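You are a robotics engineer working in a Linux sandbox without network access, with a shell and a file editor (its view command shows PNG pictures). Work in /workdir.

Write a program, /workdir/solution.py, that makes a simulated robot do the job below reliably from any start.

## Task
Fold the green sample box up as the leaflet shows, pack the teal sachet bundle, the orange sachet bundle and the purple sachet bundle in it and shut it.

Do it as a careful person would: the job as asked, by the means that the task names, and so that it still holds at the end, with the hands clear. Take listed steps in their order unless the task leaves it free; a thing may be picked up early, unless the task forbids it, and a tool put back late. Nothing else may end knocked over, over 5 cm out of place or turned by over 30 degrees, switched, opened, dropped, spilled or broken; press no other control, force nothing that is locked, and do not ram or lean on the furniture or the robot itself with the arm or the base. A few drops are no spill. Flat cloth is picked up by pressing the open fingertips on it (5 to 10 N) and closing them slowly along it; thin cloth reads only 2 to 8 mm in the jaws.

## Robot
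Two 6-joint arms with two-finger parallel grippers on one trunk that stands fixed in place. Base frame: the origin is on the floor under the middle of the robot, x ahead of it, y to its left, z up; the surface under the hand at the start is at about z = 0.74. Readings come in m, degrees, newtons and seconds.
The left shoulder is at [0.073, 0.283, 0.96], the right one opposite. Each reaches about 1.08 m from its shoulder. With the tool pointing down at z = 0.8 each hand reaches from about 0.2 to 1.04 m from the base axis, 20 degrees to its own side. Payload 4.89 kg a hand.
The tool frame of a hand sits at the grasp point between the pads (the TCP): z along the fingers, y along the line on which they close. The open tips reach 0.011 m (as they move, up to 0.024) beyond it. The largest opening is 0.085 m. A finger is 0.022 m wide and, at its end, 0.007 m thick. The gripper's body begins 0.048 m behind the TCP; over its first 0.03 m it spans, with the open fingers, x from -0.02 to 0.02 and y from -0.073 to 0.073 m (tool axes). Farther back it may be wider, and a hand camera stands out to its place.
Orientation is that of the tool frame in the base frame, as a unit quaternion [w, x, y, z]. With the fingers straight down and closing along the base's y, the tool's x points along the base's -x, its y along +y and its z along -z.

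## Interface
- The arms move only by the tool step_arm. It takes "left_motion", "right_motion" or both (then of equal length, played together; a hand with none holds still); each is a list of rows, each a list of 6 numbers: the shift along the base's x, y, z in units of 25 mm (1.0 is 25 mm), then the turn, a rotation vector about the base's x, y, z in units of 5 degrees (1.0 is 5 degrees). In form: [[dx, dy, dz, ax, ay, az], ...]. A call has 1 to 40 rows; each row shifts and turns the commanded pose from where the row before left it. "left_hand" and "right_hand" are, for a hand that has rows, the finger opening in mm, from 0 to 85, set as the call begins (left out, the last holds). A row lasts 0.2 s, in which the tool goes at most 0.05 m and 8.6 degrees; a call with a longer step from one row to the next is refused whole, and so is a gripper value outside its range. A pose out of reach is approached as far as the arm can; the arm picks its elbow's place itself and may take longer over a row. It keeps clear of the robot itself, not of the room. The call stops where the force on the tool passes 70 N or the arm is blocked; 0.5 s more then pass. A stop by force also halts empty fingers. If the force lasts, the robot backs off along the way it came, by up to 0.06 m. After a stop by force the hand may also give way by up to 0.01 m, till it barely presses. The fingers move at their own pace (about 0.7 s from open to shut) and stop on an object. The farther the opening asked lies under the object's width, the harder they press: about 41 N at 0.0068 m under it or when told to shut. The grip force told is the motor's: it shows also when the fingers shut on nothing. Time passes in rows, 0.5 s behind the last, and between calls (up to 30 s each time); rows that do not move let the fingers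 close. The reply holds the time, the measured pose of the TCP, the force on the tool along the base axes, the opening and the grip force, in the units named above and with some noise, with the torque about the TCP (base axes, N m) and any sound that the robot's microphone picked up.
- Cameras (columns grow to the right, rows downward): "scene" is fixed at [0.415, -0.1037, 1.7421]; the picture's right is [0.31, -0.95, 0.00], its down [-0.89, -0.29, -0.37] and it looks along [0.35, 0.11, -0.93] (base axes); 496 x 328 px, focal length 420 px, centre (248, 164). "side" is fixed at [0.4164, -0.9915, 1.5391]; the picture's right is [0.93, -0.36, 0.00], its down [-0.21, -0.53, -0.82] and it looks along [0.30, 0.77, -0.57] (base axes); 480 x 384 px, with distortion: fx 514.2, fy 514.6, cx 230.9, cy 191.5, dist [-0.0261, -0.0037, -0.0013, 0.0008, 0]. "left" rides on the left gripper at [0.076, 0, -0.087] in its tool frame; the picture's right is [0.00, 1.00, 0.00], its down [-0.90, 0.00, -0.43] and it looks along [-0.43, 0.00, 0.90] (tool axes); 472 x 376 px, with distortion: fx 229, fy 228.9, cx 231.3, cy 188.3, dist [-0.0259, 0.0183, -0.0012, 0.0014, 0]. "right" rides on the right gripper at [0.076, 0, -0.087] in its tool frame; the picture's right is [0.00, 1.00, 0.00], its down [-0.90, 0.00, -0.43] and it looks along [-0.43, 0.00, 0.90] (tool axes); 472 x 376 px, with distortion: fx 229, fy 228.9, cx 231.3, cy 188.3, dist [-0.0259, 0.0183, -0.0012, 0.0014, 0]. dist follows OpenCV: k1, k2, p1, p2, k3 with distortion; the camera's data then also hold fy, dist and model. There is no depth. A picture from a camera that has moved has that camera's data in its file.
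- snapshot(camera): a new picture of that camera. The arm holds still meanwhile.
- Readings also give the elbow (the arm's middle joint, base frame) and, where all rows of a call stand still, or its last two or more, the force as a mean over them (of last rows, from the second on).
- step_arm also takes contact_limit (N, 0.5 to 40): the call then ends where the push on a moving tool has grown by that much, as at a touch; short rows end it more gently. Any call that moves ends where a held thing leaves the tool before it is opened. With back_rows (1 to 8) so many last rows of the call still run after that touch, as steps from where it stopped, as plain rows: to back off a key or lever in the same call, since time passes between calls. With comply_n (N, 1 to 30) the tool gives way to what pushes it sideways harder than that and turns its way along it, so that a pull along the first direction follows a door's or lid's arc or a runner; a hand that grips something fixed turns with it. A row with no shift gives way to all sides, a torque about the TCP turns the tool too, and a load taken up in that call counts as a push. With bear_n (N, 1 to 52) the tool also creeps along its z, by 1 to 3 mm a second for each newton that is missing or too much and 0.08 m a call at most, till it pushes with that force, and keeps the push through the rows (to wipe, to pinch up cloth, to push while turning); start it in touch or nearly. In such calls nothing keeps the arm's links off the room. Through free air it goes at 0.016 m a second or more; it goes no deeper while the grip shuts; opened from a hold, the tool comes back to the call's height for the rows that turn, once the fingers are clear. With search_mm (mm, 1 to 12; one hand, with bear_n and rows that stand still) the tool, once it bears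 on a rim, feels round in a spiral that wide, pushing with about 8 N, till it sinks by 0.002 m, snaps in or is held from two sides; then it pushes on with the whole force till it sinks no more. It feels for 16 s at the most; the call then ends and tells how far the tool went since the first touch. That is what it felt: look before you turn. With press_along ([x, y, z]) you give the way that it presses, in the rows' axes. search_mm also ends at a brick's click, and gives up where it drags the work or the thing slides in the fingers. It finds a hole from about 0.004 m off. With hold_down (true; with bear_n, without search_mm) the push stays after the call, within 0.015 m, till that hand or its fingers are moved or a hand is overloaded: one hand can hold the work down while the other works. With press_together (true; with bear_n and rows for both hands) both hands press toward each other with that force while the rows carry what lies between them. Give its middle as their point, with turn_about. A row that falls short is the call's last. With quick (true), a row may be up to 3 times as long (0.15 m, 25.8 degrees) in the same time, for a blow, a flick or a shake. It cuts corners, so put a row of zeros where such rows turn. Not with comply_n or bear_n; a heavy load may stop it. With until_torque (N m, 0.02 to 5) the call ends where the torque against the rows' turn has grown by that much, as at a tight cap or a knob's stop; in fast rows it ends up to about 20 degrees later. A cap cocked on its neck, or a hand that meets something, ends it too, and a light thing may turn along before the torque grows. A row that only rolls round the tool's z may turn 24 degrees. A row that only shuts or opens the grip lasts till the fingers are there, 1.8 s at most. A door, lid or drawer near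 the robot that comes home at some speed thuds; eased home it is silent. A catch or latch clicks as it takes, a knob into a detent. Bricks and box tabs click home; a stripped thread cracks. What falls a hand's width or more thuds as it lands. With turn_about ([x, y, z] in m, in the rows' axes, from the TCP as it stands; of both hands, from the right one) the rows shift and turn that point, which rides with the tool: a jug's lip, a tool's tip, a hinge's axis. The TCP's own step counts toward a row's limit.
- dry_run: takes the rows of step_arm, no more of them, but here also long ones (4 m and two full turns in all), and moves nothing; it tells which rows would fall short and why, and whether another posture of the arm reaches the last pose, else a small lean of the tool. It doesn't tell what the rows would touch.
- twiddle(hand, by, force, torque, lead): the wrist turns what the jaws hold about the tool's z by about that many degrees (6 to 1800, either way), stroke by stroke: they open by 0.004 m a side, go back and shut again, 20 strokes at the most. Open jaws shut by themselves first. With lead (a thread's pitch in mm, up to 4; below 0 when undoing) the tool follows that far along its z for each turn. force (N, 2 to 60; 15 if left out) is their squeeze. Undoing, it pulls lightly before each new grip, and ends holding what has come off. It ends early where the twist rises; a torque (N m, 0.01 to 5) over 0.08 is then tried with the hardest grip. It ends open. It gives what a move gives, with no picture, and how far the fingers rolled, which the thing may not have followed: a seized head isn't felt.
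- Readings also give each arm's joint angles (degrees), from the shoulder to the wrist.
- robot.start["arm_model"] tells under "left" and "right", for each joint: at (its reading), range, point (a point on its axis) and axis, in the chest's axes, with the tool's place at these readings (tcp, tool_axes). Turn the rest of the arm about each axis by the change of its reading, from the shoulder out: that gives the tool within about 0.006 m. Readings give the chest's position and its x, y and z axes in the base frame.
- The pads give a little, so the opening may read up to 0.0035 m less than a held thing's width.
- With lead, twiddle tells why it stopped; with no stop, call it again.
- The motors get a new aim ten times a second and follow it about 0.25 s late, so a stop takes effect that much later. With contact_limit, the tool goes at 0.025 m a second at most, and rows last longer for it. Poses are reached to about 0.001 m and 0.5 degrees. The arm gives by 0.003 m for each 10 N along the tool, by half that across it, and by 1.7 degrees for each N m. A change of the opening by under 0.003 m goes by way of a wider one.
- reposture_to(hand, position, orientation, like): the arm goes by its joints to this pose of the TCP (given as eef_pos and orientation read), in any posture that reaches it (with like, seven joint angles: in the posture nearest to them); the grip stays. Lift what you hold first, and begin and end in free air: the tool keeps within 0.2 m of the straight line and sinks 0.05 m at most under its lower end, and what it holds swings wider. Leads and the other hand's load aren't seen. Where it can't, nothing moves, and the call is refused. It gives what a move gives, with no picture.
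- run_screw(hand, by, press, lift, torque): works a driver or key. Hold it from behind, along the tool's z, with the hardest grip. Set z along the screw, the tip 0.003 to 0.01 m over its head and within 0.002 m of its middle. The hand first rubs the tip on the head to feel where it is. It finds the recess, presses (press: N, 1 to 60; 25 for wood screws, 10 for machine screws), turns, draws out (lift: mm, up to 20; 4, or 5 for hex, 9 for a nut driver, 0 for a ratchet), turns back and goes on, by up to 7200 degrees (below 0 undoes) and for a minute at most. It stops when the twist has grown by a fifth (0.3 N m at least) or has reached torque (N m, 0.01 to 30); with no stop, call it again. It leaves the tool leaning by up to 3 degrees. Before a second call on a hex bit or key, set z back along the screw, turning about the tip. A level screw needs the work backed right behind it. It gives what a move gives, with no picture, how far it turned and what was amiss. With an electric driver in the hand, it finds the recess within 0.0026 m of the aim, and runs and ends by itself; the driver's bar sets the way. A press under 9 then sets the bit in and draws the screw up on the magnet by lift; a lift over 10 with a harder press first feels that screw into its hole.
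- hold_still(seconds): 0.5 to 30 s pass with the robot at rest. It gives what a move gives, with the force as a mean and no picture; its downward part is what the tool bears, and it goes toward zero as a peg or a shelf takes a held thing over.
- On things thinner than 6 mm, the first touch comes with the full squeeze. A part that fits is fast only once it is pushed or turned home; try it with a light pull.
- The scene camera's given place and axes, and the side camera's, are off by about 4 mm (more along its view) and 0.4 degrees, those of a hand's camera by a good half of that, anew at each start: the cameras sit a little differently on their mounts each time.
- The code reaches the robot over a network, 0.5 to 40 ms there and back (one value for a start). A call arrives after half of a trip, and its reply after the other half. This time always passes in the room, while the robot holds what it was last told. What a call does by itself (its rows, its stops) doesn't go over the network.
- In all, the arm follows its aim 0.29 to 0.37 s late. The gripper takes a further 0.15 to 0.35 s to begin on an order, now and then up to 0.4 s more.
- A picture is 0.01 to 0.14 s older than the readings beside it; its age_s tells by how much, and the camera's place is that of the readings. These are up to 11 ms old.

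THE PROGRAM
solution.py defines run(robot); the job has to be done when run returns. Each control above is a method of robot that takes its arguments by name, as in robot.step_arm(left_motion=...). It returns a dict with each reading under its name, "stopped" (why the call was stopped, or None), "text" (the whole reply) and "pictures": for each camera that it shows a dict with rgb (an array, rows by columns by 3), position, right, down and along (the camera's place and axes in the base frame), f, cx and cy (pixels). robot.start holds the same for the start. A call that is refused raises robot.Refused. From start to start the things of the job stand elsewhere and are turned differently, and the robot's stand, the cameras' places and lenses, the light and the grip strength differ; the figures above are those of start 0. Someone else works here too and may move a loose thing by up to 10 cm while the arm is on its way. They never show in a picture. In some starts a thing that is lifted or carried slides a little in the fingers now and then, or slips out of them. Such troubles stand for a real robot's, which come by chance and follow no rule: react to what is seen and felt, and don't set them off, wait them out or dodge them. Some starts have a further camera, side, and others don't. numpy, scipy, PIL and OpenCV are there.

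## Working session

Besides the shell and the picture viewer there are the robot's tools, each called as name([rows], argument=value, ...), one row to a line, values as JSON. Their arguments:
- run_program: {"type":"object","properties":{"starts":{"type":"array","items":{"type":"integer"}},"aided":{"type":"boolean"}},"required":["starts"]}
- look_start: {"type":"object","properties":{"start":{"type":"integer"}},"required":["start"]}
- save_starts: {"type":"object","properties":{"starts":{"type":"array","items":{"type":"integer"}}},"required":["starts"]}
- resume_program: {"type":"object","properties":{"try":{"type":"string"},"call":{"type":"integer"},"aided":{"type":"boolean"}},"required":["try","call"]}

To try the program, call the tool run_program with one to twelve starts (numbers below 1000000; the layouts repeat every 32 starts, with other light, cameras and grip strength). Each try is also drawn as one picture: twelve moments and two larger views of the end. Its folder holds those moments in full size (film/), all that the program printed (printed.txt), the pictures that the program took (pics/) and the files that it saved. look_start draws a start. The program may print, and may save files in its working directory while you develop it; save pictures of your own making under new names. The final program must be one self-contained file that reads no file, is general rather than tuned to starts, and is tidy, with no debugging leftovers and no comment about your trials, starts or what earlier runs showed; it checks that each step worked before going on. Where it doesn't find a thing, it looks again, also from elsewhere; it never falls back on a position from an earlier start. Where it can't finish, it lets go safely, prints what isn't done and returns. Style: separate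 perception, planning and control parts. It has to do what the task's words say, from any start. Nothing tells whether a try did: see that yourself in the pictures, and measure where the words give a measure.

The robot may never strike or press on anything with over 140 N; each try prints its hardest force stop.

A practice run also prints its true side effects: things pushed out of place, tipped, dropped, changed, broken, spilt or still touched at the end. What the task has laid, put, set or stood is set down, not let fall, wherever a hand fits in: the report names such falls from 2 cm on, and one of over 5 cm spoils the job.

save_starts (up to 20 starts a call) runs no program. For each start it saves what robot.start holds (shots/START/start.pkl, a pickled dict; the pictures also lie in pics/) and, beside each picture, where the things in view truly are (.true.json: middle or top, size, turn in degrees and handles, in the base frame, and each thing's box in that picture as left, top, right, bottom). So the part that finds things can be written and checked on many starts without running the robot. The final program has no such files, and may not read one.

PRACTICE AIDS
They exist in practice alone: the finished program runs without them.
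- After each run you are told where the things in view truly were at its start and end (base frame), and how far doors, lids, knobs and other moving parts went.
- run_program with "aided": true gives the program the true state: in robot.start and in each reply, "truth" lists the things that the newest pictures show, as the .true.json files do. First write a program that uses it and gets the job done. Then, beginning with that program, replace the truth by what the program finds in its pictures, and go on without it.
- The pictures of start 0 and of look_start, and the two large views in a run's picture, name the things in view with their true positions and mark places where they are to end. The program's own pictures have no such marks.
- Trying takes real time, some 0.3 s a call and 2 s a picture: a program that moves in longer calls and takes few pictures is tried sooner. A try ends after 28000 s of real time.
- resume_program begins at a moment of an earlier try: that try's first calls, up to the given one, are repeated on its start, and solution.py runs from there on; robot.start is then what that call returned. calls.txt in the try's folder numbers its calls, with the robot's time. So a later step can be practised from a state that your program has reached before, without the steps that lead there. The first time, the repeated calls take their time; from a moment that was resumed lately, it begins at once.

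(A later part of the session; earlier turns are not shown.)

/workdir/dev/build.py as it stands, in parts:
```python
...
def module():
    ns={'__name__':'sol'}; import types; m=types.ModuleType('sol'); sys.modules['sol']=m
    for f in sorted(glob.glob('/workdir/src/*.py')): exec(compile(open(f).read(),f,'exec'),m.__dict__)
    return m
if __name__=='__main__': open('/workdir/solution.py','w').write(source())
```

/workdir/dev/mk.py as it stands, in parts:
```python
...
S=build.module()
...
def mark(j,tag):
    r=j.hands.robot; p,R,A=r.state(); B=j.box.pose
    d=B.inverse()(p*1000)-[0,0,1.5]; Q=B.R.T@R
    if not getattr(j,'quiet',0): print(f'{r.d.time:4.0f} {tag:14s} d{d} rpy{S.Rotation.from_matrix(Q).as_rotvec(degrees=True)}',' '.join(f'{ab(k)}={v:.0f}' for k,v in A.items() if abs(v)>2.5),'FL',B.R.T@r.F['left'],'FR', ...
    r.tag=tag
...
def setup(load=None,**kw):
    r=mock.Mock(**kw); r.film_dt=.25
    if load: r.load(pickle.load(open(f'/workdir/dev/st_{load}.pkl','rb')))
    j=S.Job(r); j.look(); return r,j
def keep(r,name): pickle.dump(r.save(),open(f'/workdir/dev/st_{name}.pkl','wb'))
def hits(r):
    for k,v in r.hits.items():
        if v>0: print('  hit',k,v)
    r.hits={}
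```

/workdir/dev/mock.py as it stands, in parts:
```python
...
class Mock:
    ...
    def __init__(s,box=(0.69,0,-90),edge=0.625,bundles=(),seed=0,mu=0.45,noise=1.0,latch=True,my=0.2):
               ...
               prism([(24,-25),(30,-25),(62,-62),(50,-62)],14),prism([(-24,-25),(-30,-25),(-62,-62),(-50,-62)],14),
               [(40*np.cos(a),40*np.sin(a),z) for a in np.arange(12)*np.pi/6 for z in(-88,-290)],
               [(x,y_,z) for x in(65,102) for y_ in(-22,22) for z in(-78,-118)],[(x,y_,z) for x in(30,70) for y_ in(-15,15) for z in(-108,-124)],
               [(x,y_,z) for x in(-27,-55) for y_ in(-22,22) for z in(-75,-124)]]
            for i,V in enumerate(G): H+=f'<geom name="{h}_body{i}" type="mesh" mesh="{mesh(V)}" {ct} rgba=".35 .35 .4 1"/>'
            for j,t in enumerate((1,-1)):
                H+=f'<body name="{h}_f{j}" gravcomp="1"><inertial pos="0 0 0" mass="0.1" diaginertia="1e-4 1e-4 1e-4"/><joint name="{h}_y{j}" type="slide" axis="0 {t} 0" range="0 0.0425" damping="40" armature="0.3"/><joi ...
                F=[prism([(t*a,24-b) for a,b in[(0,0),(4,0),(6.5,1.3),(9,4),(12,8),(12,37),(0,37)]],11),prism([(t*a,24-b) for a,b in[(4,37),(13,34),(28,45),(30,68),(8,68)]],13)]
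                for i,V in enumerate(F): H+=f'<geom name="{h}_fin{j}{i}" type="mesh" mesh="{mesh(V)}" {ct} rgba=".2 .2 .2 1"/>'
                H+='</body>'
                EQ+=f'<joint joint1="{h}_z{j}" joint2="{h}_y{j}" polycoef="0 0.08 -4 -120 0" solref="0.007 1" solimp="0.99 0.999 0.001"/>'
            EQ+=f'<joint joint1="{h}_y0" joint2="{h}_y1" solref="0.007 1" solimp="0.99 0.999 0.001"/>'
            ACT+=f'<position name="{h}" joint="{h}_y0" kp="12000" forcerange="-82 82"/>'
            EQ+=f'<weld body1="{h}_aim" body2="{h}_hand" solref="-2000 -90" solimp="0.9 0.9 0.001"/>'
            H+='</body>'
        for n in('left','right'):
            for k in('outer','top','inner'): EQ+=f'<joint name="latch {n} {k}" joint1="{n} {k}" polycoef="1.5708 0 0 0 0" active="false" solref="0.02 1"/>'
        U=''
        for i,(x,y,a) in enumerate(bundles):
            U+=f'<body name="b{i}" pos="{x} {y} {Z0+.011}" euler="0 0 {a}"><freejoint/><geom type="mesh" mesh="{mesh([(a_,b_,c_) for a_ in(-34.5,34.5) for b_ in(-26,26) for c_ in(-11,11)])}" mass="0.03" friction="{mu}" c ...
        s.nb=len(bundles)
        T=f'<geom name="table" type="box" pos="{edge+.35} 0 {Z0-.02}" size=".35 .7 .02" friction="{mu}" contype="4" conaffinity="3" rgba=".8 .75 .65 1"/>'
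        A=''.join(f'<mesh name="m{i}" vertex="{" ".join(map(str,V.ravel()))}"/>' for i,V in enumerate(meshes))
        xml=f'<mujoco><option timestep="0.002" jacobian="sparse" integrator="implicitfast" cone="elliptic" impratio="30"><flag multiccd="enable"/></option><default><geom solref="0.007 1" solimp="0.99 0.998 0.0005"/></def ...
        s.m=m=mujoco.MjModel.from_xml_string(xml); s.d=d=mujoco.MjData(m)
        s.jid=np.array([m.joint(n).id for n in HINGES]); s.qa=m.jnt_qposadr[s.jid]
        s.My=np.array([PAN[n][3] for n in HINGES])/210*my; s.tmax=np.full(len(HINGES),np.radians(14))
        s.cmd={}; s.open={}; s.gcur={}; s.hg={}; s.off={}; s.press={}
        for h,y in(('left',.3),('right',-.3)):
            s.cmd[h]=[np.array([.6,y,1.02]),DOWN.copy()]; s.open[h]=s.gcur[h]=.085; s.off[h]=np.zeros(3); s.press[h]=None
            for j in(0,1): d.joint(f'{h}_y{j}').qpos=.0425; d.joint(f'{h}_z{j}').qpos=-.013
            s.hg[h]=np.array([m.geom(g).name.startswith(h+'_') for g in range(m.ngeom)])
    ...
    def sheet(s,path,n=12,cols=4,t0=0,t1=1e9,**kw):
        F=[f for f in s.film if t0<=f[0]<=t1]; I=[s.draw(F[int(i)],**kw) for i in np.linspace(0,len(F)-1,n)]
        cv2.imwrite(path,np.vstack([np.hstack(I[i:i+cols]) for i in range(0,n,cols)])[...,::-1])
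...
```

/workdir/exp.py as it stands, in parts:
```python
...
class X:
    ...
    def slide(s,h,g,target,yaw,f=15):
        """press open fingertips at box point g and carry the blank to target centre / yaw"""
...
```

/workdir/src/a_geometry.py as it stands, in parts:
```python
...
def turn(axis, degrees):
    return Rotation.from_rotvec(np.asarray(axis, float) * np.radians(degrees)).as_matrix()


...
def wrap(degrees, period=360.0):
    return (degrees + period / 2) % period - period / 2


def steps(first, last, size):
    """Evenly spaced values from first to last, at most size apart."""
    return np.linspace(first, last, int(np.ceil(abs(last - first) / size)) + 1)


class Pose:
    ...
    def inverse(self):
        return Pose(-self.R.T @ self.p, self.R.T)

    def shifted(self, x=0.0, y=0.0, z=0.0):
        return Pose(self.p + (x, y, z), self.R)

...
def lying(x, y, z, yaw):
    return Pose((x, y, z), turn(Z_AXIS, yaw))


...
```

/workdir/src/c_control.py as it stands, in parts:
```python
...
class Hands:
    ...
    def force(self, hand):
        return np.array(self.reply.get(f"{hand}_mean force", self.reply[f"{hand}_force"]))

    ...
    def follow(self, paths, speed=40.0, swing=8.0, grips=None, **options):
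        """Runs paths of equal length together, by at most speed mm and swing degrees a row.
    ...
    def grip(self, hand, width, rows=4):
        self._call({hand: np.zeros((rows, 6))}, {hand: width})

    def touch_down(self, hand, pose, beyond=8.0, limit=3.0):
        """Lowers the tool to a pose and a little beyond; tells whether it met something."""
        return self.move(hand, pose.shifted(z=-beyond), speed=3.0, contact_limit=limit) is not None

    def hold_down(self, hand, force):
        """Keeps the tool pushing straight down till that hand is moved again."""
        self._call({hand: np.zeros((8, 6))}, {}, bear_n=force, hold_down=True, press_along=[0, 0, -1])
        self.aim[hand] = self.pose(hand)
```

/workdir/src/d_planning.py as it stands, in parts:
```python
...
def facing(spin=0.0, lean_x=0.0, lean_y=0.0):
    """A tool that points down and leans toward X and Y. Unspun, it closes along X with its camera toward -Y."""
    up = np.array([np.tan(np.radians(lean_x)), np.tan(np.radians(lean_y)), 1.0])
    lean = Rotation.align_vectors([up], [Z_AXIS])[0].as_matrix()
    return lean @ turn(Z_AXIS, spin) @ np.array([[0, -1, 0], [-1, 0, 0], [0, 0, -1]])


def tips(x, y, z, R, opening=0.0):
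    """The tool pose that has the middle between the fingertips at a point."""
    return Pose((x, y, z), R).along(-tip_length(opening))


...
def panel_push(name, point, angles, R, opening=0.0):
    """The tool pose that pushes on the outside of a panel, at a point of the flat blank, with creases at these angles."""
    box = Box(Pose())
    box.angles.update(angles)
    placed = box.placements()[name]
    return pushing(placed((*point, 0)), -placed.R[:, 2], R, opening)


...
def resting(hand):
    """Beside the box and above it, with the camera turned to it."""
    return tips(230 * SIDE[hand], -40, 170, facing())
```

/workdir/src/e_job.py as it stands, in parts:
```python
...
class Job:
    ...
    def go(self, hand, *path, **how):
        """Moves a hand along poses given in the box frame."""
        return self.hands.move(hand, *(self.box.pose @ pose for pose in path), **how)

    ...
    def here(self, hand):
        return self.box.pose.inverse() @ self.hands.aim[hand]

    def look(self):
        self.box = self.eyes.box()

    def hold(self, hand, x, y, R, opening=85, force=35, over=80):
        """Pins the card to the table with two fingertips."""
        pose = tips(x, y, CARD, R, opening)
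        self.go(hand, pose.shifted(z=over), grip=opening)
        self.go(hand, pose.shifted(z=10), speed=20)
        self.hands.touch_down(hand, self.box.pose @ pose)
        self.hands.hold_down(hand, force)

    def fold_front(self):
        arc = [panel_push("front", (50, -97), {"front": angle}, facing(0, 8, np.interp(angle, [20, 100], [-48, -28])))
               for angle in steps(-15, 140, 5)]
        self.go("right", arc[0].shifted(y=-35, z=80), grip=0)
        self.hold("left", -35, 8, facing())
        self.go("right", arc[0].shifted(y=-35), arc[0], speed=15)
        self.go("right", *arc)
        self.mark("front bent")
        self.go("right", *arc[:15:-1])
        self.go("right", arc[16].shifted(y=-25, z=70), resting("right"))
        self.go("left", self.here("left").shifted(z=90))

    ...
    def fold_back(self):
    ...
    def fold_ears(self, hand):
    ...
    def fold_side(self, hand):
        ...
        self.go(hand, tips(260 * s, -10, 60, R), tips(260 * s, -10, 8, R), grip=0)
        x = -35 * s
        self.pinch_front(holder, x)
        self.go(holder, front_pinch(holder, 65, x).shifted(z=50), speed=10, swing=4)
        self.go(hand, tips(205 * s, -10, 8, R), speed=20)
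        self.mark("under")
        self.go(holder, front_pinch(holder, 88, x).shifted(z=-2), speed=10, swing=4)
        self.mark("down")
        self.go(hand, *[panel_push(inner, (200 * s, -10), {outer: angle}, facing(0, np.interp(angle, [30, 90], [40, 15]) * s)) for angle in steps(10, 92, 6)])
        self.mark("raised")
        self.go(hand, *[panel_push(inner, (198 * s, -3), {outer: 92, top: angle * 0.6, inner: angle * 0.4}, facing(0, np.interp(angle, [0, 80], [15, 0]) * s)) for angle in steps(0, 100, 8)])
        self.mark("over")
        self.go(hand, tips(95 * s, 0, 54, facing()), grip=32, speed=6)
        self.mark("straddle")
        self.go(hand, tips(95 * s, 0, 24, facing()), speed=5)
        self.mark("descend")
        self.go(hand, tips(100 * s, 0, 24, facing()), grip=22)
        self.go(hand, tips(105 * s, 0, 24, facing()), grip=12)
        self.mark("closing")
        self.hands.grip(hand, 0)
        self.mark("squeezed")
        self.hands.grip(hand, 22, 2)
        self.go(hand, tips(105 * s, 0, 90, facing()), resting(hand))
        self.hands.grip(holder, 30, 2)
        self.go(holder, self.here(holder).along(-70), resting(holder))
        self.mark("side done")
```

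```bash
cd /workdir && cat > /tmp/t2.py <<'E'
import sys; sys.path.insert(0,'/workdir/dev')
from mk import *
r,j=setup('S2'); t1=r.d.time
j.hands.hold_down('left',35)
j.fold_ears('right')
j.go('left',j.here('left').shifted(z=90),S.resting('left')); j.look()
j.hold('right',45,-5,S.facing(),over=100)
j.fold_ears('left')
j.go('right',j.here('right').shifted(z=100),S.resting('right'));j.go('left',S.resting('left')); j.look(); j.mark('S3'); keep(r,'S3'); hits(r)
t2=r.d.time
j.fold_side('right'); hits(r); keep(r,'S4')
r.sheet('/workdir/dev/a.png',12,t0=t2+12,t1=r.d.time-6,az=160,scale=1000)
E
python3 /tmp/t2.py
```

```text
  86 right front ear d[-0.6 -0.5  0. ] rpy[0.  0.  0.2] front=68 back=73 rfe=135 FL [-2.2 -0.1 37.1] FR [1.4 0.9 0.3]
  97 right back ear d[-1.1 -1.2  0. ] rpy[0. 0. 0.] front=76 back=69 rfe=76 rbe=135 FL [-2.2 -0.  34.5] FR [ 0.9 -0.7  0.4]
 120 left front ear d[-0.3 -0.4  0.1] rpy[0.  0.1 0.1] front=71 back=73 rfe=76 rbe=76 lfe=132 FL [-0.9  0.9  0.9] FR [ 0.8 -0.  32.7]
 130 left back ear  d[-0.3 -0.4  0.1] rpy[0.  0.1 0.1] front=76 back=69 rfe=73 rbe=76 lfe=76 lbe=135 FL [-2.5 -1.6  1.9] FR [ 1.4  0.1 35.7]
 138 S3             d[0.2 0.3 0. ] rpy[-0.   0.  -0.2] front=76 back=73 rfe=76 rbe=76 lfe=76 lbe=76 FL [0. 0. 0.] FR [0. 0. 0.]
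  hit ('right back ear', 'right_fin11', 'right front ear') 0.4
  hit ('left front ear', 'right_fin11', 'right front ear') 0.6
  hit ('left back ear', 'right_fin11', 'right front ear') 0.1
 148 under          d[-5.8 -1.4 47.5] rpy[-4.1  2.5  1.3] front=60 back=73 rfe=76 rbe=76 lfe=76 lbe=76 FL [-0.3 -3.  -1.8] FR [0. 0. 0.]
 150 down           d[-3.9 -1.   4.8] rpy[-0.6 -2.  -0. ] front=88 back=73 rfe=76 rbe=76 ro=7 rt=5 ri=4 lfe=76 lbe=76 FL [-0.3  3.5  1. ] FR [ 0.7 -0.3 -0.4]
 154 raised         d[-7.8 -1.2  4.2] rpy[-4.3 -0.   0.1] front=83 back=72 rfe=88 rbe=86 ro=81 rt=6 ri=5 lfe=76 lbe=76 FL [-0.6  6.6  1.7] FR [ 1.3 -0.6  0.1]
 157 over           d[-11.6  -1.2   2.5] rpy[ 0.1  1.4 -0.1] front=88 back=75 rfe=88 rbe=100 ro=76 rt=47 ri=61 lfe=76 lbe=76 FL [-3.5  2.3  3.8] FR [-3.3  0.2 11.7]
 158 straddle       d[-1.5 -2.2  0.7] rpy[ 0.   0.4 -0.6] front=88 back=74 rfe=86 rbe=79 ro=60 rt=53 ri=57 lfe=76 lbe=76 FL [13.3  3.1 -2.6] FR [-5.1 -2.9 22.5]
 160 descend        d[-3.  -1.5  0.7] rpy[-0.1  0.4 -0.2] front=88 back=73 rfe=86 rbe=78 ro=59 rt=54 ri=56 lfe=76 lbe=76 FL [-0.4 -0.2 -1. ] FR [ 0.3 -2.6  6.3]
 161 closing        d[-4.6 -1.1  0.8] rpy[ 0.1  0.4 -0. ] front=88 back=73 rfe=86 rbe=78 ro=48 rt=54 ri=59 lfe=76 lbe=76 FL [1.1 4.6 2. ] FR [ 0.1 -0.6  1.9]
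 162 squeezed       d[-4.6 -1.4  0.6] rpy[-0.   0.3 -0. ] front=88 back=73 rfe=84 rbe=77 ro=42 rt=53 ri=64 lfe=76 lbe=76 FL [ 0.  -0.9 -0.8] FR [-1.1 -0.5 13.2]
 169 side done      d[-4.3  1.   0.1] rpy[-0.   0.  -0.3] front=76 back=73 rfe=76 rbe=76 ro=48 rt=34 ri=36 lfe=76 lbe=76 FL [0. 0. 0.] FR [0. 0. 0.]
  hit ('S3', 'right_fin01', 'right inner') 1.4
  hit ('under', 'right_fin01', 'right inner') 1.2
  hit ('down', 'right_fin01', 'right inner') 3.1
```

View /workdir/dev/a.png

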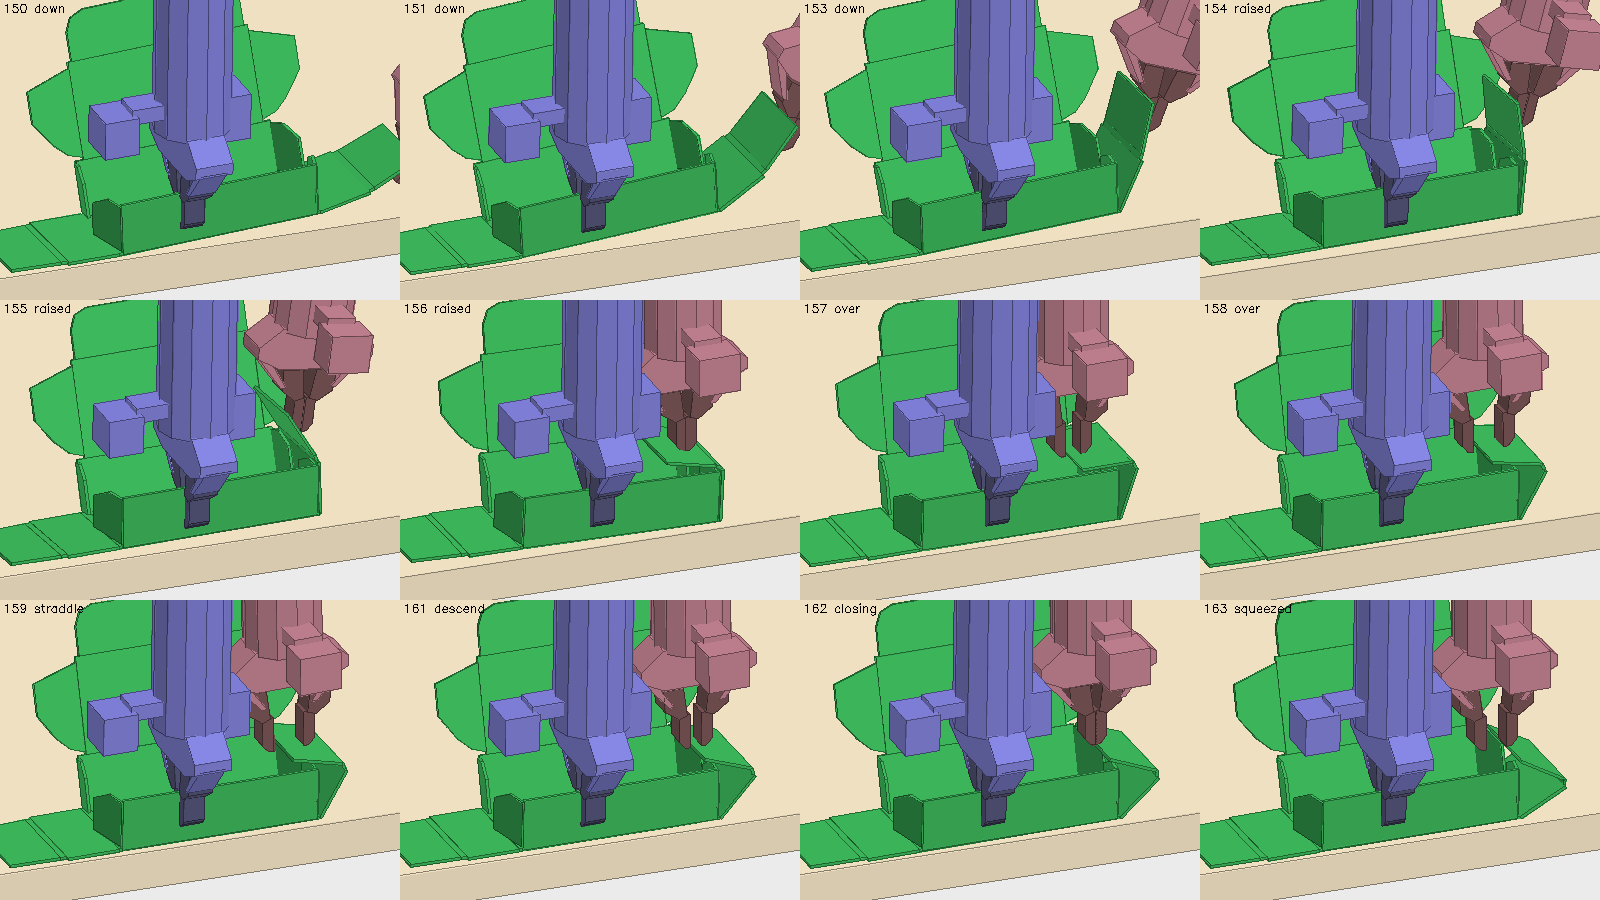

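```bash
cd /workdir && python3 - <<'E'
p='/workdir/src/e_job.py'; s=open(p).read()
a=s.index("        self.go(hand, *[panel_push(inner, (200 * s, -10)"); b=s.index("        self.mark(\"squeezed\")")
s=s[:a]+'''        R = facing(0, 48 * s)
        self.go(hand, *[panel_push(inner, (202 * s, -10), {outer: angle}, R) for angle in steps(10, 86, 6)])
        self.mark("raised")
        self.go(hand, straddle(s, 147, 54, 48, 46), grip=46)
        self.go(hand, straddle(s, 128, 53, 48, 46), straddle(s, 110, 45, 48, 46), speed=5)
        self.mark("over")
        self.go(hand, *[straddle(s, 110, np.interp(lean, [14, 48], [36, 45]), lean, 46) for lean in steps(48, 14, 4)])
        self.mark("straddle")
        self.go(hand, straddle(s, 110, 32, 7, 33), grip=33)
        self.mark("c1")
        self.go(hand, straddle(s, 110, 26, 0, 22), grip=22)
        self.mark("c2")
        self.go(hand, straddle(s, 110, 22, 0, 12), grip=12)
        self.mark("closing")
        self.hands.grip(hand, 0)
'''+s[b:]
s=s.replace('''    def fold_front(self):''','''    def slide(self, pockets, path):
        start = self.box.pose
        def caged(pose, gap, z):
            return {hand: [place @ in_pocket(pocket, gap, z) for place in pose] for hand, pocket in pockets.items()}
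        self.hands.follow(caged([start], 8, 60), grips={"left": 0, "right": 0})
        self.hands.follow(caged([start], 8, 7), speed=20)
        for hand in SIDE:
            self.hands.touch_down(hand, caged([start], 8, 0)[hand][0], limit=2)
            print(hand, self.hands.pose(hand).p, self.hands.force(hand))
        self.hands.follow(caged([start], 1, -0.5), speed=4)
        self.mark("caged")
        self.hands.follow(caged(path, 1, -0.5), speed=12, swing=4)
        self.mark("slid")
        self.hands.follow(caged(path[-1:], 8, 1), speed=8)
        self.hands.follow(caged(path[-1:], 8, 100))

    def fold_front(self):''')
open(p,'w').write(s)
p='/workdir/src/d_planning.py'; s=open(p).read()
s+='''

def straddle(s, x, z, lean, opening):
    """The open tool over a side wall, with the inner edge of its outer fingertip at (x, z)."""
    return tips(s * (x - opening / 2 * cos(lean)), 0, z + opening / 2 * sin(lean), facing(0, s * lean), opening)


def in_pocket(pocket, gap, z):
    x, y, out_x, out_y = pocket
    return tips(x + gap * out_x, y + gap * out_y, z, facing())
'''
open(p,'w').write(s)
p='/workdir/dev/mock.py'; s=open(p).read()
s=s.replace("""{ct} rgba=".2 .2 .2 1"/>'""","""{ct} priority="1" solref="0.02 1" solimp="0.995 0.998 0.001" rgba=".2 .2 .2 1"/>'""")
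open(p,'w').write(s)
E
cat > /tmp/t3.py <<'E'
import sys; sys.path.insert(0,'/workdir/dev')
from mk import *
r,j=setup('S3'); t2=r.d.time
j.fold_side('right'); hits(r); keep(r,'S4')
r.sheet('/workdir/dev/a.png',12,t0=t2+15,t1=r.d.time-6,az=170,scale=1100,el=15)
E
python3 /tmp/t3.py
cat > dev/real.py <<'E'
"""harness: job on the real simulator with true state"""
import sys,pickle,time; sys.path.insert(0,'/workdir/dev')
import numpy as np, build
np.set_printoptions(precision=1,suppress=True,linewidth=200)
S=build.module()
def ab(n): return ''.join(w[0] for w in n.split()) if ' ' in n else n
def key(n):
    n=n[17:].replace('lid wing','wing').replace('wall top','top').replace(' wall','').replace('tuck flap','flap')
    return n
class Spy:
    def __init__(s,robot):
        s._r=robot; s.start=robot.start; s.Refused=robot.Refused; s.ang=dict.fromkeys(S.CREASES,0.); s.fresh=set(); s.things={}; s.n=0; s.note(robot.start)
    def note(s,r):
        s.last=r
        if 'truth' in r:
            s.fresh=set()
            for t in r['truth']:
                s.things[t['name']]=t
                if 'now' in t: s.ang[key(t['name'])]=t['now']; s.fresh.add(key(t['name']))
        tx=r.get('text','')
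        for l in tx.split('\n'):
            if any(w in l.lower() for w in('click','thud','sound','short','heard')): print('   TEXT',l[:200])
        if r.get('stopped') and 'touch' not in r['stopped'] and 'contact' not in r['stopped']: print('   STOP',r['stopped'][:160])
        return r
    def __getattr__(s,k):
        f=getattr(s._r,k)
        def g(*a,**kw): s.n+=1; return s.note(f(*a,**kw))
        return g
    def pose(s):
        b=s.things['green sample box']; A=[(0,0)]; B=[b['centre'][:2]]
        for t in s.last['truth']:
            if 'now' in t:
                k=key(t['name'])
                if k in('front','back','left outer','right outer'): A.append(S.PANELS[k].pivot); B.append(t['pivot'][:2])
        A=np.array(A,float); B=np.array(B)*1000; yaw=b['yaw']
        if len(A)>2:
            a=A-A.mean(0); c=B-B.mean(0); y=np.degrees(np.arctan2((a[:,0]*c[:,1]-a[:,1]*c[:,0]).sum(),(a*c).sum())); yaw+=np.clip(S.wrap(y-yaw),-.5,.5)
        p=(B-A@S.turn(S.Z_AXIS,yaw)[:2,:2].T).mean(0)
        return S.lying(*p,740,yaw)
class TEyes:
    def __init__(s,robot): s.r=robot
    def box(s,*a,**k):
        s.r.snapshot(camera='scene')
        return S.Box(s.r.pose(),dict(s.r.ang))
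def mark(j,tag):
    r=j.hands.robot; B=j.box.pose; b=r.things['green sample box']
    d=B.inverse()(np.array(b['centre'])*1000)-[0,0,1.5]
    print(f'#{r.n} {r.last["time"]:.0f}s {tag} d{d} yaw{S.wrap(b["yaw"]-B.yaw):.0f} t{b["tilt"]}',' '.join(f'{ab(k)}={v:.0f}'+('' if k in r.fresh else '?') for k,v in r.ang.items() if abs(v)>2.5),'FL',B.R.T@j.hands.force('left'),'FR',B.R.T@j.hands.force('right'))
    if tag in getattr(j,'shoot',()): r.snapshot(camera='side')
S.Job.mark=mark
def setup(robot,truth=True):
    if truth: S.Eyes=TEyes
    r=Spy(robot); j=S.Job(r); return r,j
E
cat > solution.py <<'E'
import sys; sys.path.insert(0,"/workdir/dev")
from real import *
def run(robot):
    r,j=setup(robot); j.look()
    a=j.box.pose; b=S.lying(692,0,740,-90)
    path=[S.lying(*(a.p+(b.p-a.p)*t),a.yaw+(b.yaw-a.yaw)*t) for t in np.linspace(0,1,6)]
    j.slide({'right':(160.5,-63.5,1,-1),'left':(-160.5,63.5,-1,1)},path)
    j.look(); print(j.box.pose.p,j.box.pose.yaw); j.mark('S0')
    j.shoot=('lifted','set down','held','back bent')
    j.fold_front(); j.look(); j.mark('S1')
    j.fold_back(); j.look(); j.mark('S2')
E
```

```text
 148 under          d[-5.8  5.9 35.1] rpy[-3.7  5.   2.6] front=61 back=71 rfe=76 rbe=76 ro=7 rt=4 ri=4 lfe=76 lbe=76 FL [-1.4 -0.1 -0.3] FR [ 1.1  0.2 -0.4]
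 150 down           d[-4.  -0.5  1.5] rpy[-0.1 -0.8  0.1] front=88 back=73 rfe=76 rbe=76 ro=9 rt=6 ri=6 lfe=76 lbe=76 FL [-0.9 -0.3  0.3] FR [ 0.9  0.3 -0.4]
 153 raised         d[-22.   -1.7  16.4] rpy[-0.2 -8.2 -0.2] front=88 back=73 rfe=85 rbe=76 ro=53 rt=4 ri=3 lfe=76 lbe=76 lo=7 FL [-0.7 -1.7 -0.3] FR [ 1.2  0.5 -0.3]
 156 over           d[-52.5  -1.8  15.8] rpy[-0.1 -7.9 -0.1] front=88 back=73 rfe=86 rbe=79 ro=61 lfe=76 lbe=76 lo=7 FL [-0.9  1.3  1.2] FR [ 1.3 -0.6 -0.8]
 159 straddle       d[-78.8  -1.4   7.2] rpy[-3.2 -2.2  0. ] front=85 back=72 rfe=87 rbe=83 ro=72 rt=5 ri=4 lfe=76 lbe=76 FL [-1.1 -0.4 -0.2] FR [ 1.1  0.5 -0.2]
 159 c1             d[-87.7  -0.6   0.1] rpy[-0.2  0.   0.1] front=87 back=72 rfe=87 rbe=81 ro=67 rt=8 ri=7 lfe=76 lbe=76 FL [-1.2  2.3 -0.5] FR [ 1.5 -0.4  2.3]
 160 c2             d[-90.6  -0.8   0.9] rpy[-0.1  0.5  0.1] front=88 back=72 rfe=86 rbe=78 ro=60 rt=23 ri=14 lfe=76 lbe=76 FL [-0.6  1.4 -0.7] FR [ 1.2 -0.8  2.6]
 161 closing        d[-93.8  -0.5   0.1] rpy[-0.   0.   0.1] front=88 back=73 rfe=85 rbe=76 ro=53 rt=25 ri=15 lfe=76 lbe=76 FL [ 0.3 10.4 14.4] FR [ 1.6 -1.   3.7]
 162 squeezed       d[-100.1   -0.7    0.1] rpy[0.  0.  0.2] front=88 back=73 rfe=86 rbe=76 ro=53 rt=22 ri=13 lfe=76 lbe=76 FL [-1.7 -0.7  0.2] FR [0. 0. 0.]
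 169 side done      d[-104.3    1.9    0. ] rpy[-0.   0.   0.8] front=76 back=73 rfe=76 rbe=76 ro=38 rt=8 lfe=76 lbe=76 FL [0. 0. 0.] FR [0. 0. 0.]
  hit ('', 'right_fin01', 'right inner') 5.9
  hit ('under', 'right_fin01', 'right inner') 0.8
  hit ('down', 'right_fin01', 'right inner') 2.3
  hit ('over', 'right_fin01', 'right inner') 1.5
  hit ('over', 'right_body1', 'right inner') 0.9
  hit ('straddle', 'right_body1', 'right inner') 2.7
  hit ('c1', 'right_body1', 'right inner') 3.1
  hit ('c1', 'right_body0', 'right inner') 0.7
  hit ('c2', 'right_body0', 'right inner') 5.2
  hit ('c2', 'right_body1', 'right inner') 2.9
  hit ('closing', 'right_body0', 'right inner') 1.3
  hit ('closing', 'right_body1', 'right inner') 3.5
  hit ('squeezed', 'right_body1', 'right inner') 3.8
  hit ('squeezed', 'right_body0', 'right inner') 0.5
  hit ('squeezed', 'right_fin01', 'right inner') 0.2
```

run_program(starts=[22], aided=true)

```text
start 22: the program crashed; ended at 13 s after 10 calls; force stops 0; side effects: none; picture: runs/017_start22/film.png
truly, at the start (base frame, m): green sample box middle [0.752, -0.021, 0.741], turned -67.0 degrees; teal sachet bundle middle [0.996, 0.259, 0.751], turned 124.0 degrees; green sample box inside top [0.756, -0.02, 0.743], turned -67.0 degrees; orange sachet bundle middle [0.826, 0.293, 0.751], turned -156.0 degrees; purple sachet bundle middle [0.91, -0.363, 0.751], turned 117.0 degrees; green sample box left inner wall middle [0.675, 0.16, 0.741], turned to 0.0 degrees (shut 90.0, open 0.0); green sample box left wall top middle [0.686, 0.132, 0.741], turned to 0.0 degrees (shut 90.0, open 0.0); green sample box left front ear middle [0.631, 0.065, 0.741], turned to -0.0 degrees (shut 90.0, open 0.0); green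 sample box left outer wall middle [0.698, 0.104, 0.741], turned to -0.0 degrees (shut 90.0, open 0.0); green sample box left back ear middle [0.773, 0.126, 0.741], turned to 0.0 degrees (shut 90.0, open 0.0); green sample box right front ear middle [0.731, -0.169, 0.741], turned to -0.0 degrees (shut 90.0, open 0.0); green sample box right inner wall middle [0.829, -0.202, 0.741], turned to 0.0 degrees (shut 90.0, open 0.0); green sample box right wall top middle [0.818, -0.175, 0.741], turned to 0.0 degrees (shut 90.0, open 0.0); green sample box right outer wall middle [0.805, -0.146, 0.741], turned to -0.0 degrees (shut 90.0, open 0.0); green sample box left lid wing middle [0.85, 0.148, 0.741], turned to 0.0 degrees (shut 90.0, open 0.0); green sample box front wall middle [0.679, -0.052, 0.741], turned to 0.0 degrees (shut 90.0, open 0.0)
truly, at the end (base frame, m): green sample box middle [0.699, 0.001, 0.742], turned -88.0 degrees; teal sachet bundle middle [0.996, 0.259, 0.751], turned 124.0 degrees; green sample box inside top [0.703, 0.001, 0.743], turned -88.0 degrees; orange sachet bundle middle [0.826, 0.293, 0.751], turned -156.0 degrees; purple sachet bundle middle [0.91, -0.363, 0.751], turned 117.0 degrees; green sample box left back ear middle [0.771, 0.131, 0.742], turned to 0.0 degrees (shut 90.0, open 0.0); green sample box right front ear middle [0.626, -0.13, 0.742], turned to 0.0 degrees (shut 90.0, open 0.0); green sample box left wall top middle [0.692, 0.167, 0.742], turned to 0.0 degrees (shut 90.0, open 0.0); green sample box left outer wall middle [0.693, 0.137, 0.742], turned to -0.0 degrees (shut 90.0, open 0.0); green sample box left inner wall middle [0.691, 0.197, 0.742], turned to 0.0 degrees (shut 90.0, open 0.0); green sample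 box right wall top middle [0.706, -0.166, 0.742], turned to -0.0 degrees (shut 90.0, open 0.0); green sample box right outer wall middle [0.704, -0.135, 0.742], turned to 0.0 degrees (shut 90.0, open 0.0); green sample box right inner wall middle [0.707, -0.196, 0.742], turned to -0.0 degrees (shut 90.0, open 0.0); green sample box left lid wing middle [0.851, 0.124, 0.742], turned to 0.0 degrees (shut 90.0, open 0.0); green sample box left front ear middle [0.616, 0.125, 0.742], turned to 0.0 degrees (shut 90.0, open 0.0); green sample box back wall middle [0.778, 0.004, 0.742], turned to -0.0 degrees (shut 90.0, open 0.0)
truly, parts that move: green sample box left inner wall turns from 90 (shut) to 0 (open) degrees: 0 at the start, 0 to 0 on the way, 0 at the end; green sample box left wall top turns from 90 (shut) to 0 (open) degrees: 0 at the start, 0 to 0 on the way, 0 at the end; green sample box left front ear turns from 90 (shut) to 0 (open) degrees: -0 at the start, -0 to -0 on the way, 0 at the end; green sample box left outer wall turns from 90 (shut) to 0 (open) degrees: -0 at the start, -0 to -0 on the way, -0 at the end; green sample box left back ear turns from 90 (shut) to 0 (open) degrees: 0 at the start, 0 to 0 on the way, 0 at the end; green sample box right front ear turns from 90 (shut) to 0 (open) degrees: -0 at the start, -0 to -0 on the way, 0 at the end; green sample box right inner wall turns from 90 (shut) to 0 (open) degrees: 0 at the start, 0 to 0 on the way, -0 at the end; green sample box right wall top turns from 90 (shut) to 0 (open) degrees: 0 at the start, 0 to 0 on the way, -0 at the end
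   STOP stopped in row 4 (left hand): the force on the tool changed by as much as was asked; the commanded pose now lies on the row's line, as far along as the tool got
left [751.6 161.5 764. ] [-1.  -0.1  0.6]
   STOP stopped in row 4 (right hand): the force on the tool changed by as much as was asked; the commanded pose now lies on the row's line, as far along as the tool go
right [ 752.5 -204.8  764. ] [0.6 0.6 0.6]
#6 7s caged d[-0.2 -0.  -0.5] yaw-0 t0  FL [-0.5  1.   1.6] FR [-1.  -1.1  2.1]
#7 11s slid d[-41.4 -40.    0.5] yaw-20 t0  FL [-1.7  0.4  3.3] FR [2.2 0.9 3.5]
[698.6   0.7 740. ] -87.60732741638805
Traceback (most recent call last):
  File "solution.py", line 8, in run
    j.look(); print(j.box.pose.p,j.box.pose.yaw); j.mark('S0')
                                                  ~~~~~~^^^^^^
  File "/workdir/dev/real.py", line 48, in mark
    print(f'#{r.n} {r.last["time"]:.0f}s {tag} d{d} yaw{S.wrap(b["yaw"]-B.yaw):.0f} t{b["tilt"]}',' '.join(f'{ab(k)}={v:.0f}'+('' if k in r.fresh else '?') for k,v in r.ang.items() if abs(v)>2.5),'FL',B.R.T@j.hands.force('left'),'FR',B.R.T@j.hands.force('right'))
                    ~~~~~~^^^^^^^^
KeyError: 'time'
```

```bash
cd /workdir && sed -i 's/ priority="1" solref="0.02 1" solimp="0.995 0.998 0.001"/ priority="1" solref="0.01 1" solimp="0.998 0.9995 0.001"/; s/impratio="30"/impratio="200"/' dev/mock.py && sed -i 's/{r.last\["time"\]:.0f}s/{j.hands.reply["time"]:.0f}s/; s/and .touch. not in r\[.stopped.\] and .contact. not in r\[.stopped.\]/and "as much as was asked" not in r["stopped"]/' dev/real.py && python3 /tmp/t3.py; python3 - <<'E'
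p='/workdir/solution.py'; s=open(p).read()
s=s.replace("{'right':(160.5,-63.5,1,-1),'left':(-160.5,63.5,-1,1)}","{'right':(159.5,63.5,1,1),'left':(-159.5,-63.5,-1,-1)}")
open(p,'w').write(s)
E
```

```text
 148 under          d[-6.9  1.2 45.7] rpy[-3.5  5.4  2.8] front=62 back=72 rfe=76 rbe=76 ro=4 rt=3 lfe=76 lbe=76 FL [-1.1 -0.  -0.4] FR [ 1.1  0.1 -0.3]
 150 down           d[-2.3 -0.7  1. ] rpy[-0.  -0.5  0.1] front=88 back=73 rfe=76 rbe=76 ro=11 rt=7 ri=6 lfe=76 lbe=76 FL [-0.8 -0.2  1. ] FR [ 1.2  0.  -0.4]
 153 raised         d[-2.7 -0.9  2.9] rpy[-0.6 -1.2 -0.1] front=87 back=72 rfe=88 rbe=84 ro=76 rt=6 ri=5 lfe=76 lbe=76 FL [-0.6  0.1  0.2] FR [0. 0. 0.]
 156 over           d[-5.6 -0.8  1.1] rpy[-1.   0.1  0.2] front=87 back=75 rfe=90 rbe=95 ro=90 rt=39 ri=11 lfe=76 lbe=76 FL [-2.  -0.2 -0.9] FR [ 2.1 -0.1  1.9]
 159 straddle       d[-6.8 -0.6  0.5] rpy[-0.   0.3  0. ] front=88 back=77 rfe=89 rbe=88 ro=83 rt=43 ri=74 lfe=76 lbe=76 FL [ 0.7  0.3 -1.5] FR [-0.6 -0.1  5.3]
 159 c1             d[-6.2 -0.7  1. ] rpy[-0.   0.5 -0. ] front=88 back=77 rfe=89 rbe=89 ro=88 rt=49 ri=92 lfe=76 lbe=76 FL [ 1.3  0.2 -0.4] FR [-2.3 -0.2  2.5]
 160 c2             d[-4.6 -0.6  0.8] rpy[-0.   0.4 -0.2] front=88 back=77 rfe=90 rbe=89 ro=89 rt=47 ri=111 lfe=76 lbe=76 FL [ 4.9  0.8 -1. ] FR [-6.8 -0.4  5.7]
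 161 closing        d[-2.7 -0.6  0.3] rpy[-0.1  0.1 -0.4] front=88 back=78 rfe=90 rbe=91 ro=90 rt=49 ri=122 lfe=76 lbe=76 FL [ 8.4  1.5 -2.6] FR [-9.7 -1.2  4.9]
 162 squeezed       d[-5.7 -0.3  0.5] rpy[ 0.2  0.1 -0.2] front=88 back=79 rfe=89 rbe=90 ro=90 rt=50 ri=129 lfe=76 lbe=76 FL [25.6  6.1 -2.8] FR [-25.5  -6.1   2.1]
 169 side done      d[-7.5  2.   0.1] rpy[-0.   0.1 -0.2] front=76 back=73 rfe=76 rbe=76 ro=48 rt=32 ri=75 lfe=76 lbe=76 FL [0. 0. 0.] FR [0. 0. 0.]
  hit ('', 'right_fin01', 'right inner') 7.7
  hit ('under', 'right_fin01', 'right inner') 1.6
```

run_program(starts=[22], aided=true)

```text
start 22: the program ran to its end; ended at 94 s after 49 calls; force stops 0; side effects: sample left inner is still touched; picture: runs/018_start22/film.png
truly, at the start (base frame, m): green sample box middle [0.752, -0.021, 0.741], turned -67.0 degrees; teal sachet bundle middle [0.996, 0.259, 0.751], turned 124.0 degrees; green sample box inside top [0.756, -0.02, 0.743], turned -67.0 degrees; orange sachet bundle middle [0.826, 0.293, 0.751], turned -156.0 degrees; purple sachet bundle middle [0.91, -0.363, 0.751], turned 117.0 degrees; green sample box left inner wall middle [0.675, 0.16, 0.741], turned to 0.0 degrees (shut 90.0, open 0.0); green sample box left wall top middle [0.686, 0.132, 0.741], turned to 0.0 degrees (shut 90.0, open 0.0); green sample box left front ear middle [0.631, 0.065, 0.741], turned to -0.0 degrees (shut 90.0, open 0.0); green sample box left outer wall middle [0.698, 0.104, 0.741], turned to -0.0 degrees (shut 90.0, open 0.0); green sample box left back ear middle [0.773, 0.126, 0.741], turned to 0.0 degrees (shut 90.0, open 0.0); green sample box right front ear middle [0.731, -0.169, 0.741], turned to -0.0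 degrees (shut 90.0, open 0.0); green sample box right inner wall middle [0.829, -0.202, 0.741], turned to 0.0 degrees (shut 90.0, open 0.0); green sample box right wall top middle [0.818, -0.175, 0.741], turned to 0.0 degrees (shut 90.0, open 0.0); green sample box right outer wall middle [0.805, -0.146, 0.741], turned to -0.0 degrees (shut 90.0, open 0.0); green sample box left lid wing middle [0.85, 0.148, 0.741], turned to 0.0 degrees (shut 90.0, open 0.0); green sample box front wall middle [0.679, -0.052, 0.741], turned to 0.0 degrees (shut 90.0, open 0.0)
truly, at the end (base frame, m): green sample box middle [0.698, 0.007, 0.742], turned -85.0 degrees; teal sachet bundle middle [0.996, 0.259, 0.751], turned 124.0 degrees; green sample box inside top [0.702, 0.007, 0.743], turned -85.0 degrees; orange sachet bundle middle [0.826, 0.293, 0.751], turned -156.0 degrees; purple sachet bundle middle [0.91, -0.363, 0.751], turned 117.0 degrees; green sample box left inner wall middle [0.682, 0.203, 0.741], turned to 0.7 degrees (shut 90.0, open 0.0); green sample box left wall top middle [0.685, 0.173, 0.741], turned to -0.6 degrees (shut 90.0, open 0.0); green sample box left outer wall middle [0.687, 0.143, 0.742], turned to -0.1 degrees (shut 90.0, open 0.0); green sample box left front ear middle [0.623, 0.129, 0.764], turned to -1.4 degrees (shut 90.0, open 0.0); green sample box left back ear middle [0.765, 0.14, 0.742], turned to 0.0 degrees (shut 90.0, open 0.0); green sample box left lid wing middle [0.845, 0.136, 0.742], turned to 0.0 degrees (shut 90.0, open 0.0); green sample box right inner wall middle [0.714, -0.189, 0.742], turned to 0.0 degrees (shut 90.0, open 0.0); green sample box right front ear middle [0.644, -0.125, 0.764], turned to -1.3 degrees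 (shut 90.0, open 0.0); green sample box front wall middle [0.633, 0.002, 0.765], turned to 60.5 degrees (shut 90.0, open 0.0); green sample box right wall top middle [0.711, -0.159, 0.742], turned to 0.1 degrees (shut 90.0, open 0.0); green sample box back wall middle [0.777, 0.013, 0.742], turned to 0.0 degrees (shut 90.0, open 0.0)
truly, parts that move: green sample box left inner wall turns from 90 (shut) to 0 (open) degrees: 0 at the start, 0 to 0.7 on the way, 0.7 at the end; green sample box left wall top turns from 90 (shut) to 0 (open) degrees: 0 at the start, -0.6 to 0 on the way, -0.6 at the end; green sample box left front ear turns from 90 (shut) to 0 (open) degrees: -0 at the start, -1.4 to -0 on the way, -1.4 at the end; green sample box left outer wall turns from 90 (shut) to 0 (open) degrees: -0 at the start, -0.1 to 0.1 on the way, -0.1 at the end; green sample box left back ear turns from 90 (shut) to 0 (open) degrees: 0 at the start, 0 to 0 on the way, 0 at the end; green sample box right front ear turns from 90 (shut) to 0 (open) degrees: -0 at the start, -1.4 to -0 on the way, -1.3 at the end; green sample box right inner wall turns from 90 (shut) to 0 (open) degrees: 0 at the start, 0 to 0 on the way, 0 at the end; green sample box right wall top turns from 90 (shut) to 0 (open) degrees: 0 at the start, 0 to 0.1 on the way, 0.1 at the end
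left [620.8 104.  763.9] [ 0.4 -0.7  0.7]
right [ 883.8 -146.8  763.9] [0.3 0.2 0.2]
#6 8s caged d[-0.2 -0.  -0.5] yaw-0 t0  FL [-0.4 -0.   0.7] FR [-0.7  0.6  0.2]
#7 11s slid d[-41.1 -44.4   0.5] yaw-24 t0  FL [ 0.9 -0.5  0.7] FR [0.3 1.9 2.3]
[694.7  -1.  740. ] -90.79572355273929
#10 13s S0 d[-0.   0.3  0.5] yaw-0 t0  FL [-0.9  0.2  0.2] FR [-0.4  0.2 -0.2]
#17 32s front bent d[ 1.   2.3 -0.5] yaw1 t0 front=135 FL [-2.1 -4.4 34.4] FR [ 1.7 -5.3  2.5]
#21 40s S1 d[ 0.4 -0.2  0.5] yaw-0 t0 front=69 FL [ 0.1  0.8 -0.4] FR [ 0.3  0.6 -0.6]
#26 50s lifted d[-1.6 -0.2 58.5] yaw1 t8 front=43 FL [ 0.3 -0.2 -0.6] FR [ 1.1  0.1 -0.1]
#29 55s set down d[-6.6  1.7  6.5] yaw5 t6 front=60 FL [-1.8  0.4  3.5] FR [ 0.3 -1.  -0.5]
#36 66s held d[-8.6 -0.3 -0.5] yaw6 t0 front=60 FL [-2.6 -9.  28.3] FR [-0.2  0.  -0. ]
#39 73s first sweep d[-8.6  0.7  0.5] yaw6 t0 front=60 FL [ 0.5 -0.3 -0.4] FR [0.4 0.2 0.1]
#45 87s back bent d[0.  0.4 0.5] yaw0 t0 front=60 FL [ 0.8 -4.7 33.9] FR [ 1.2 -0.3  0.5]
#49 94s S2 d[0.  0.  0.5] yaw0 t0 front=60 FL [ 1.8 -5.1 35.3] FR [-0.1 -0.5 -0.5]
```

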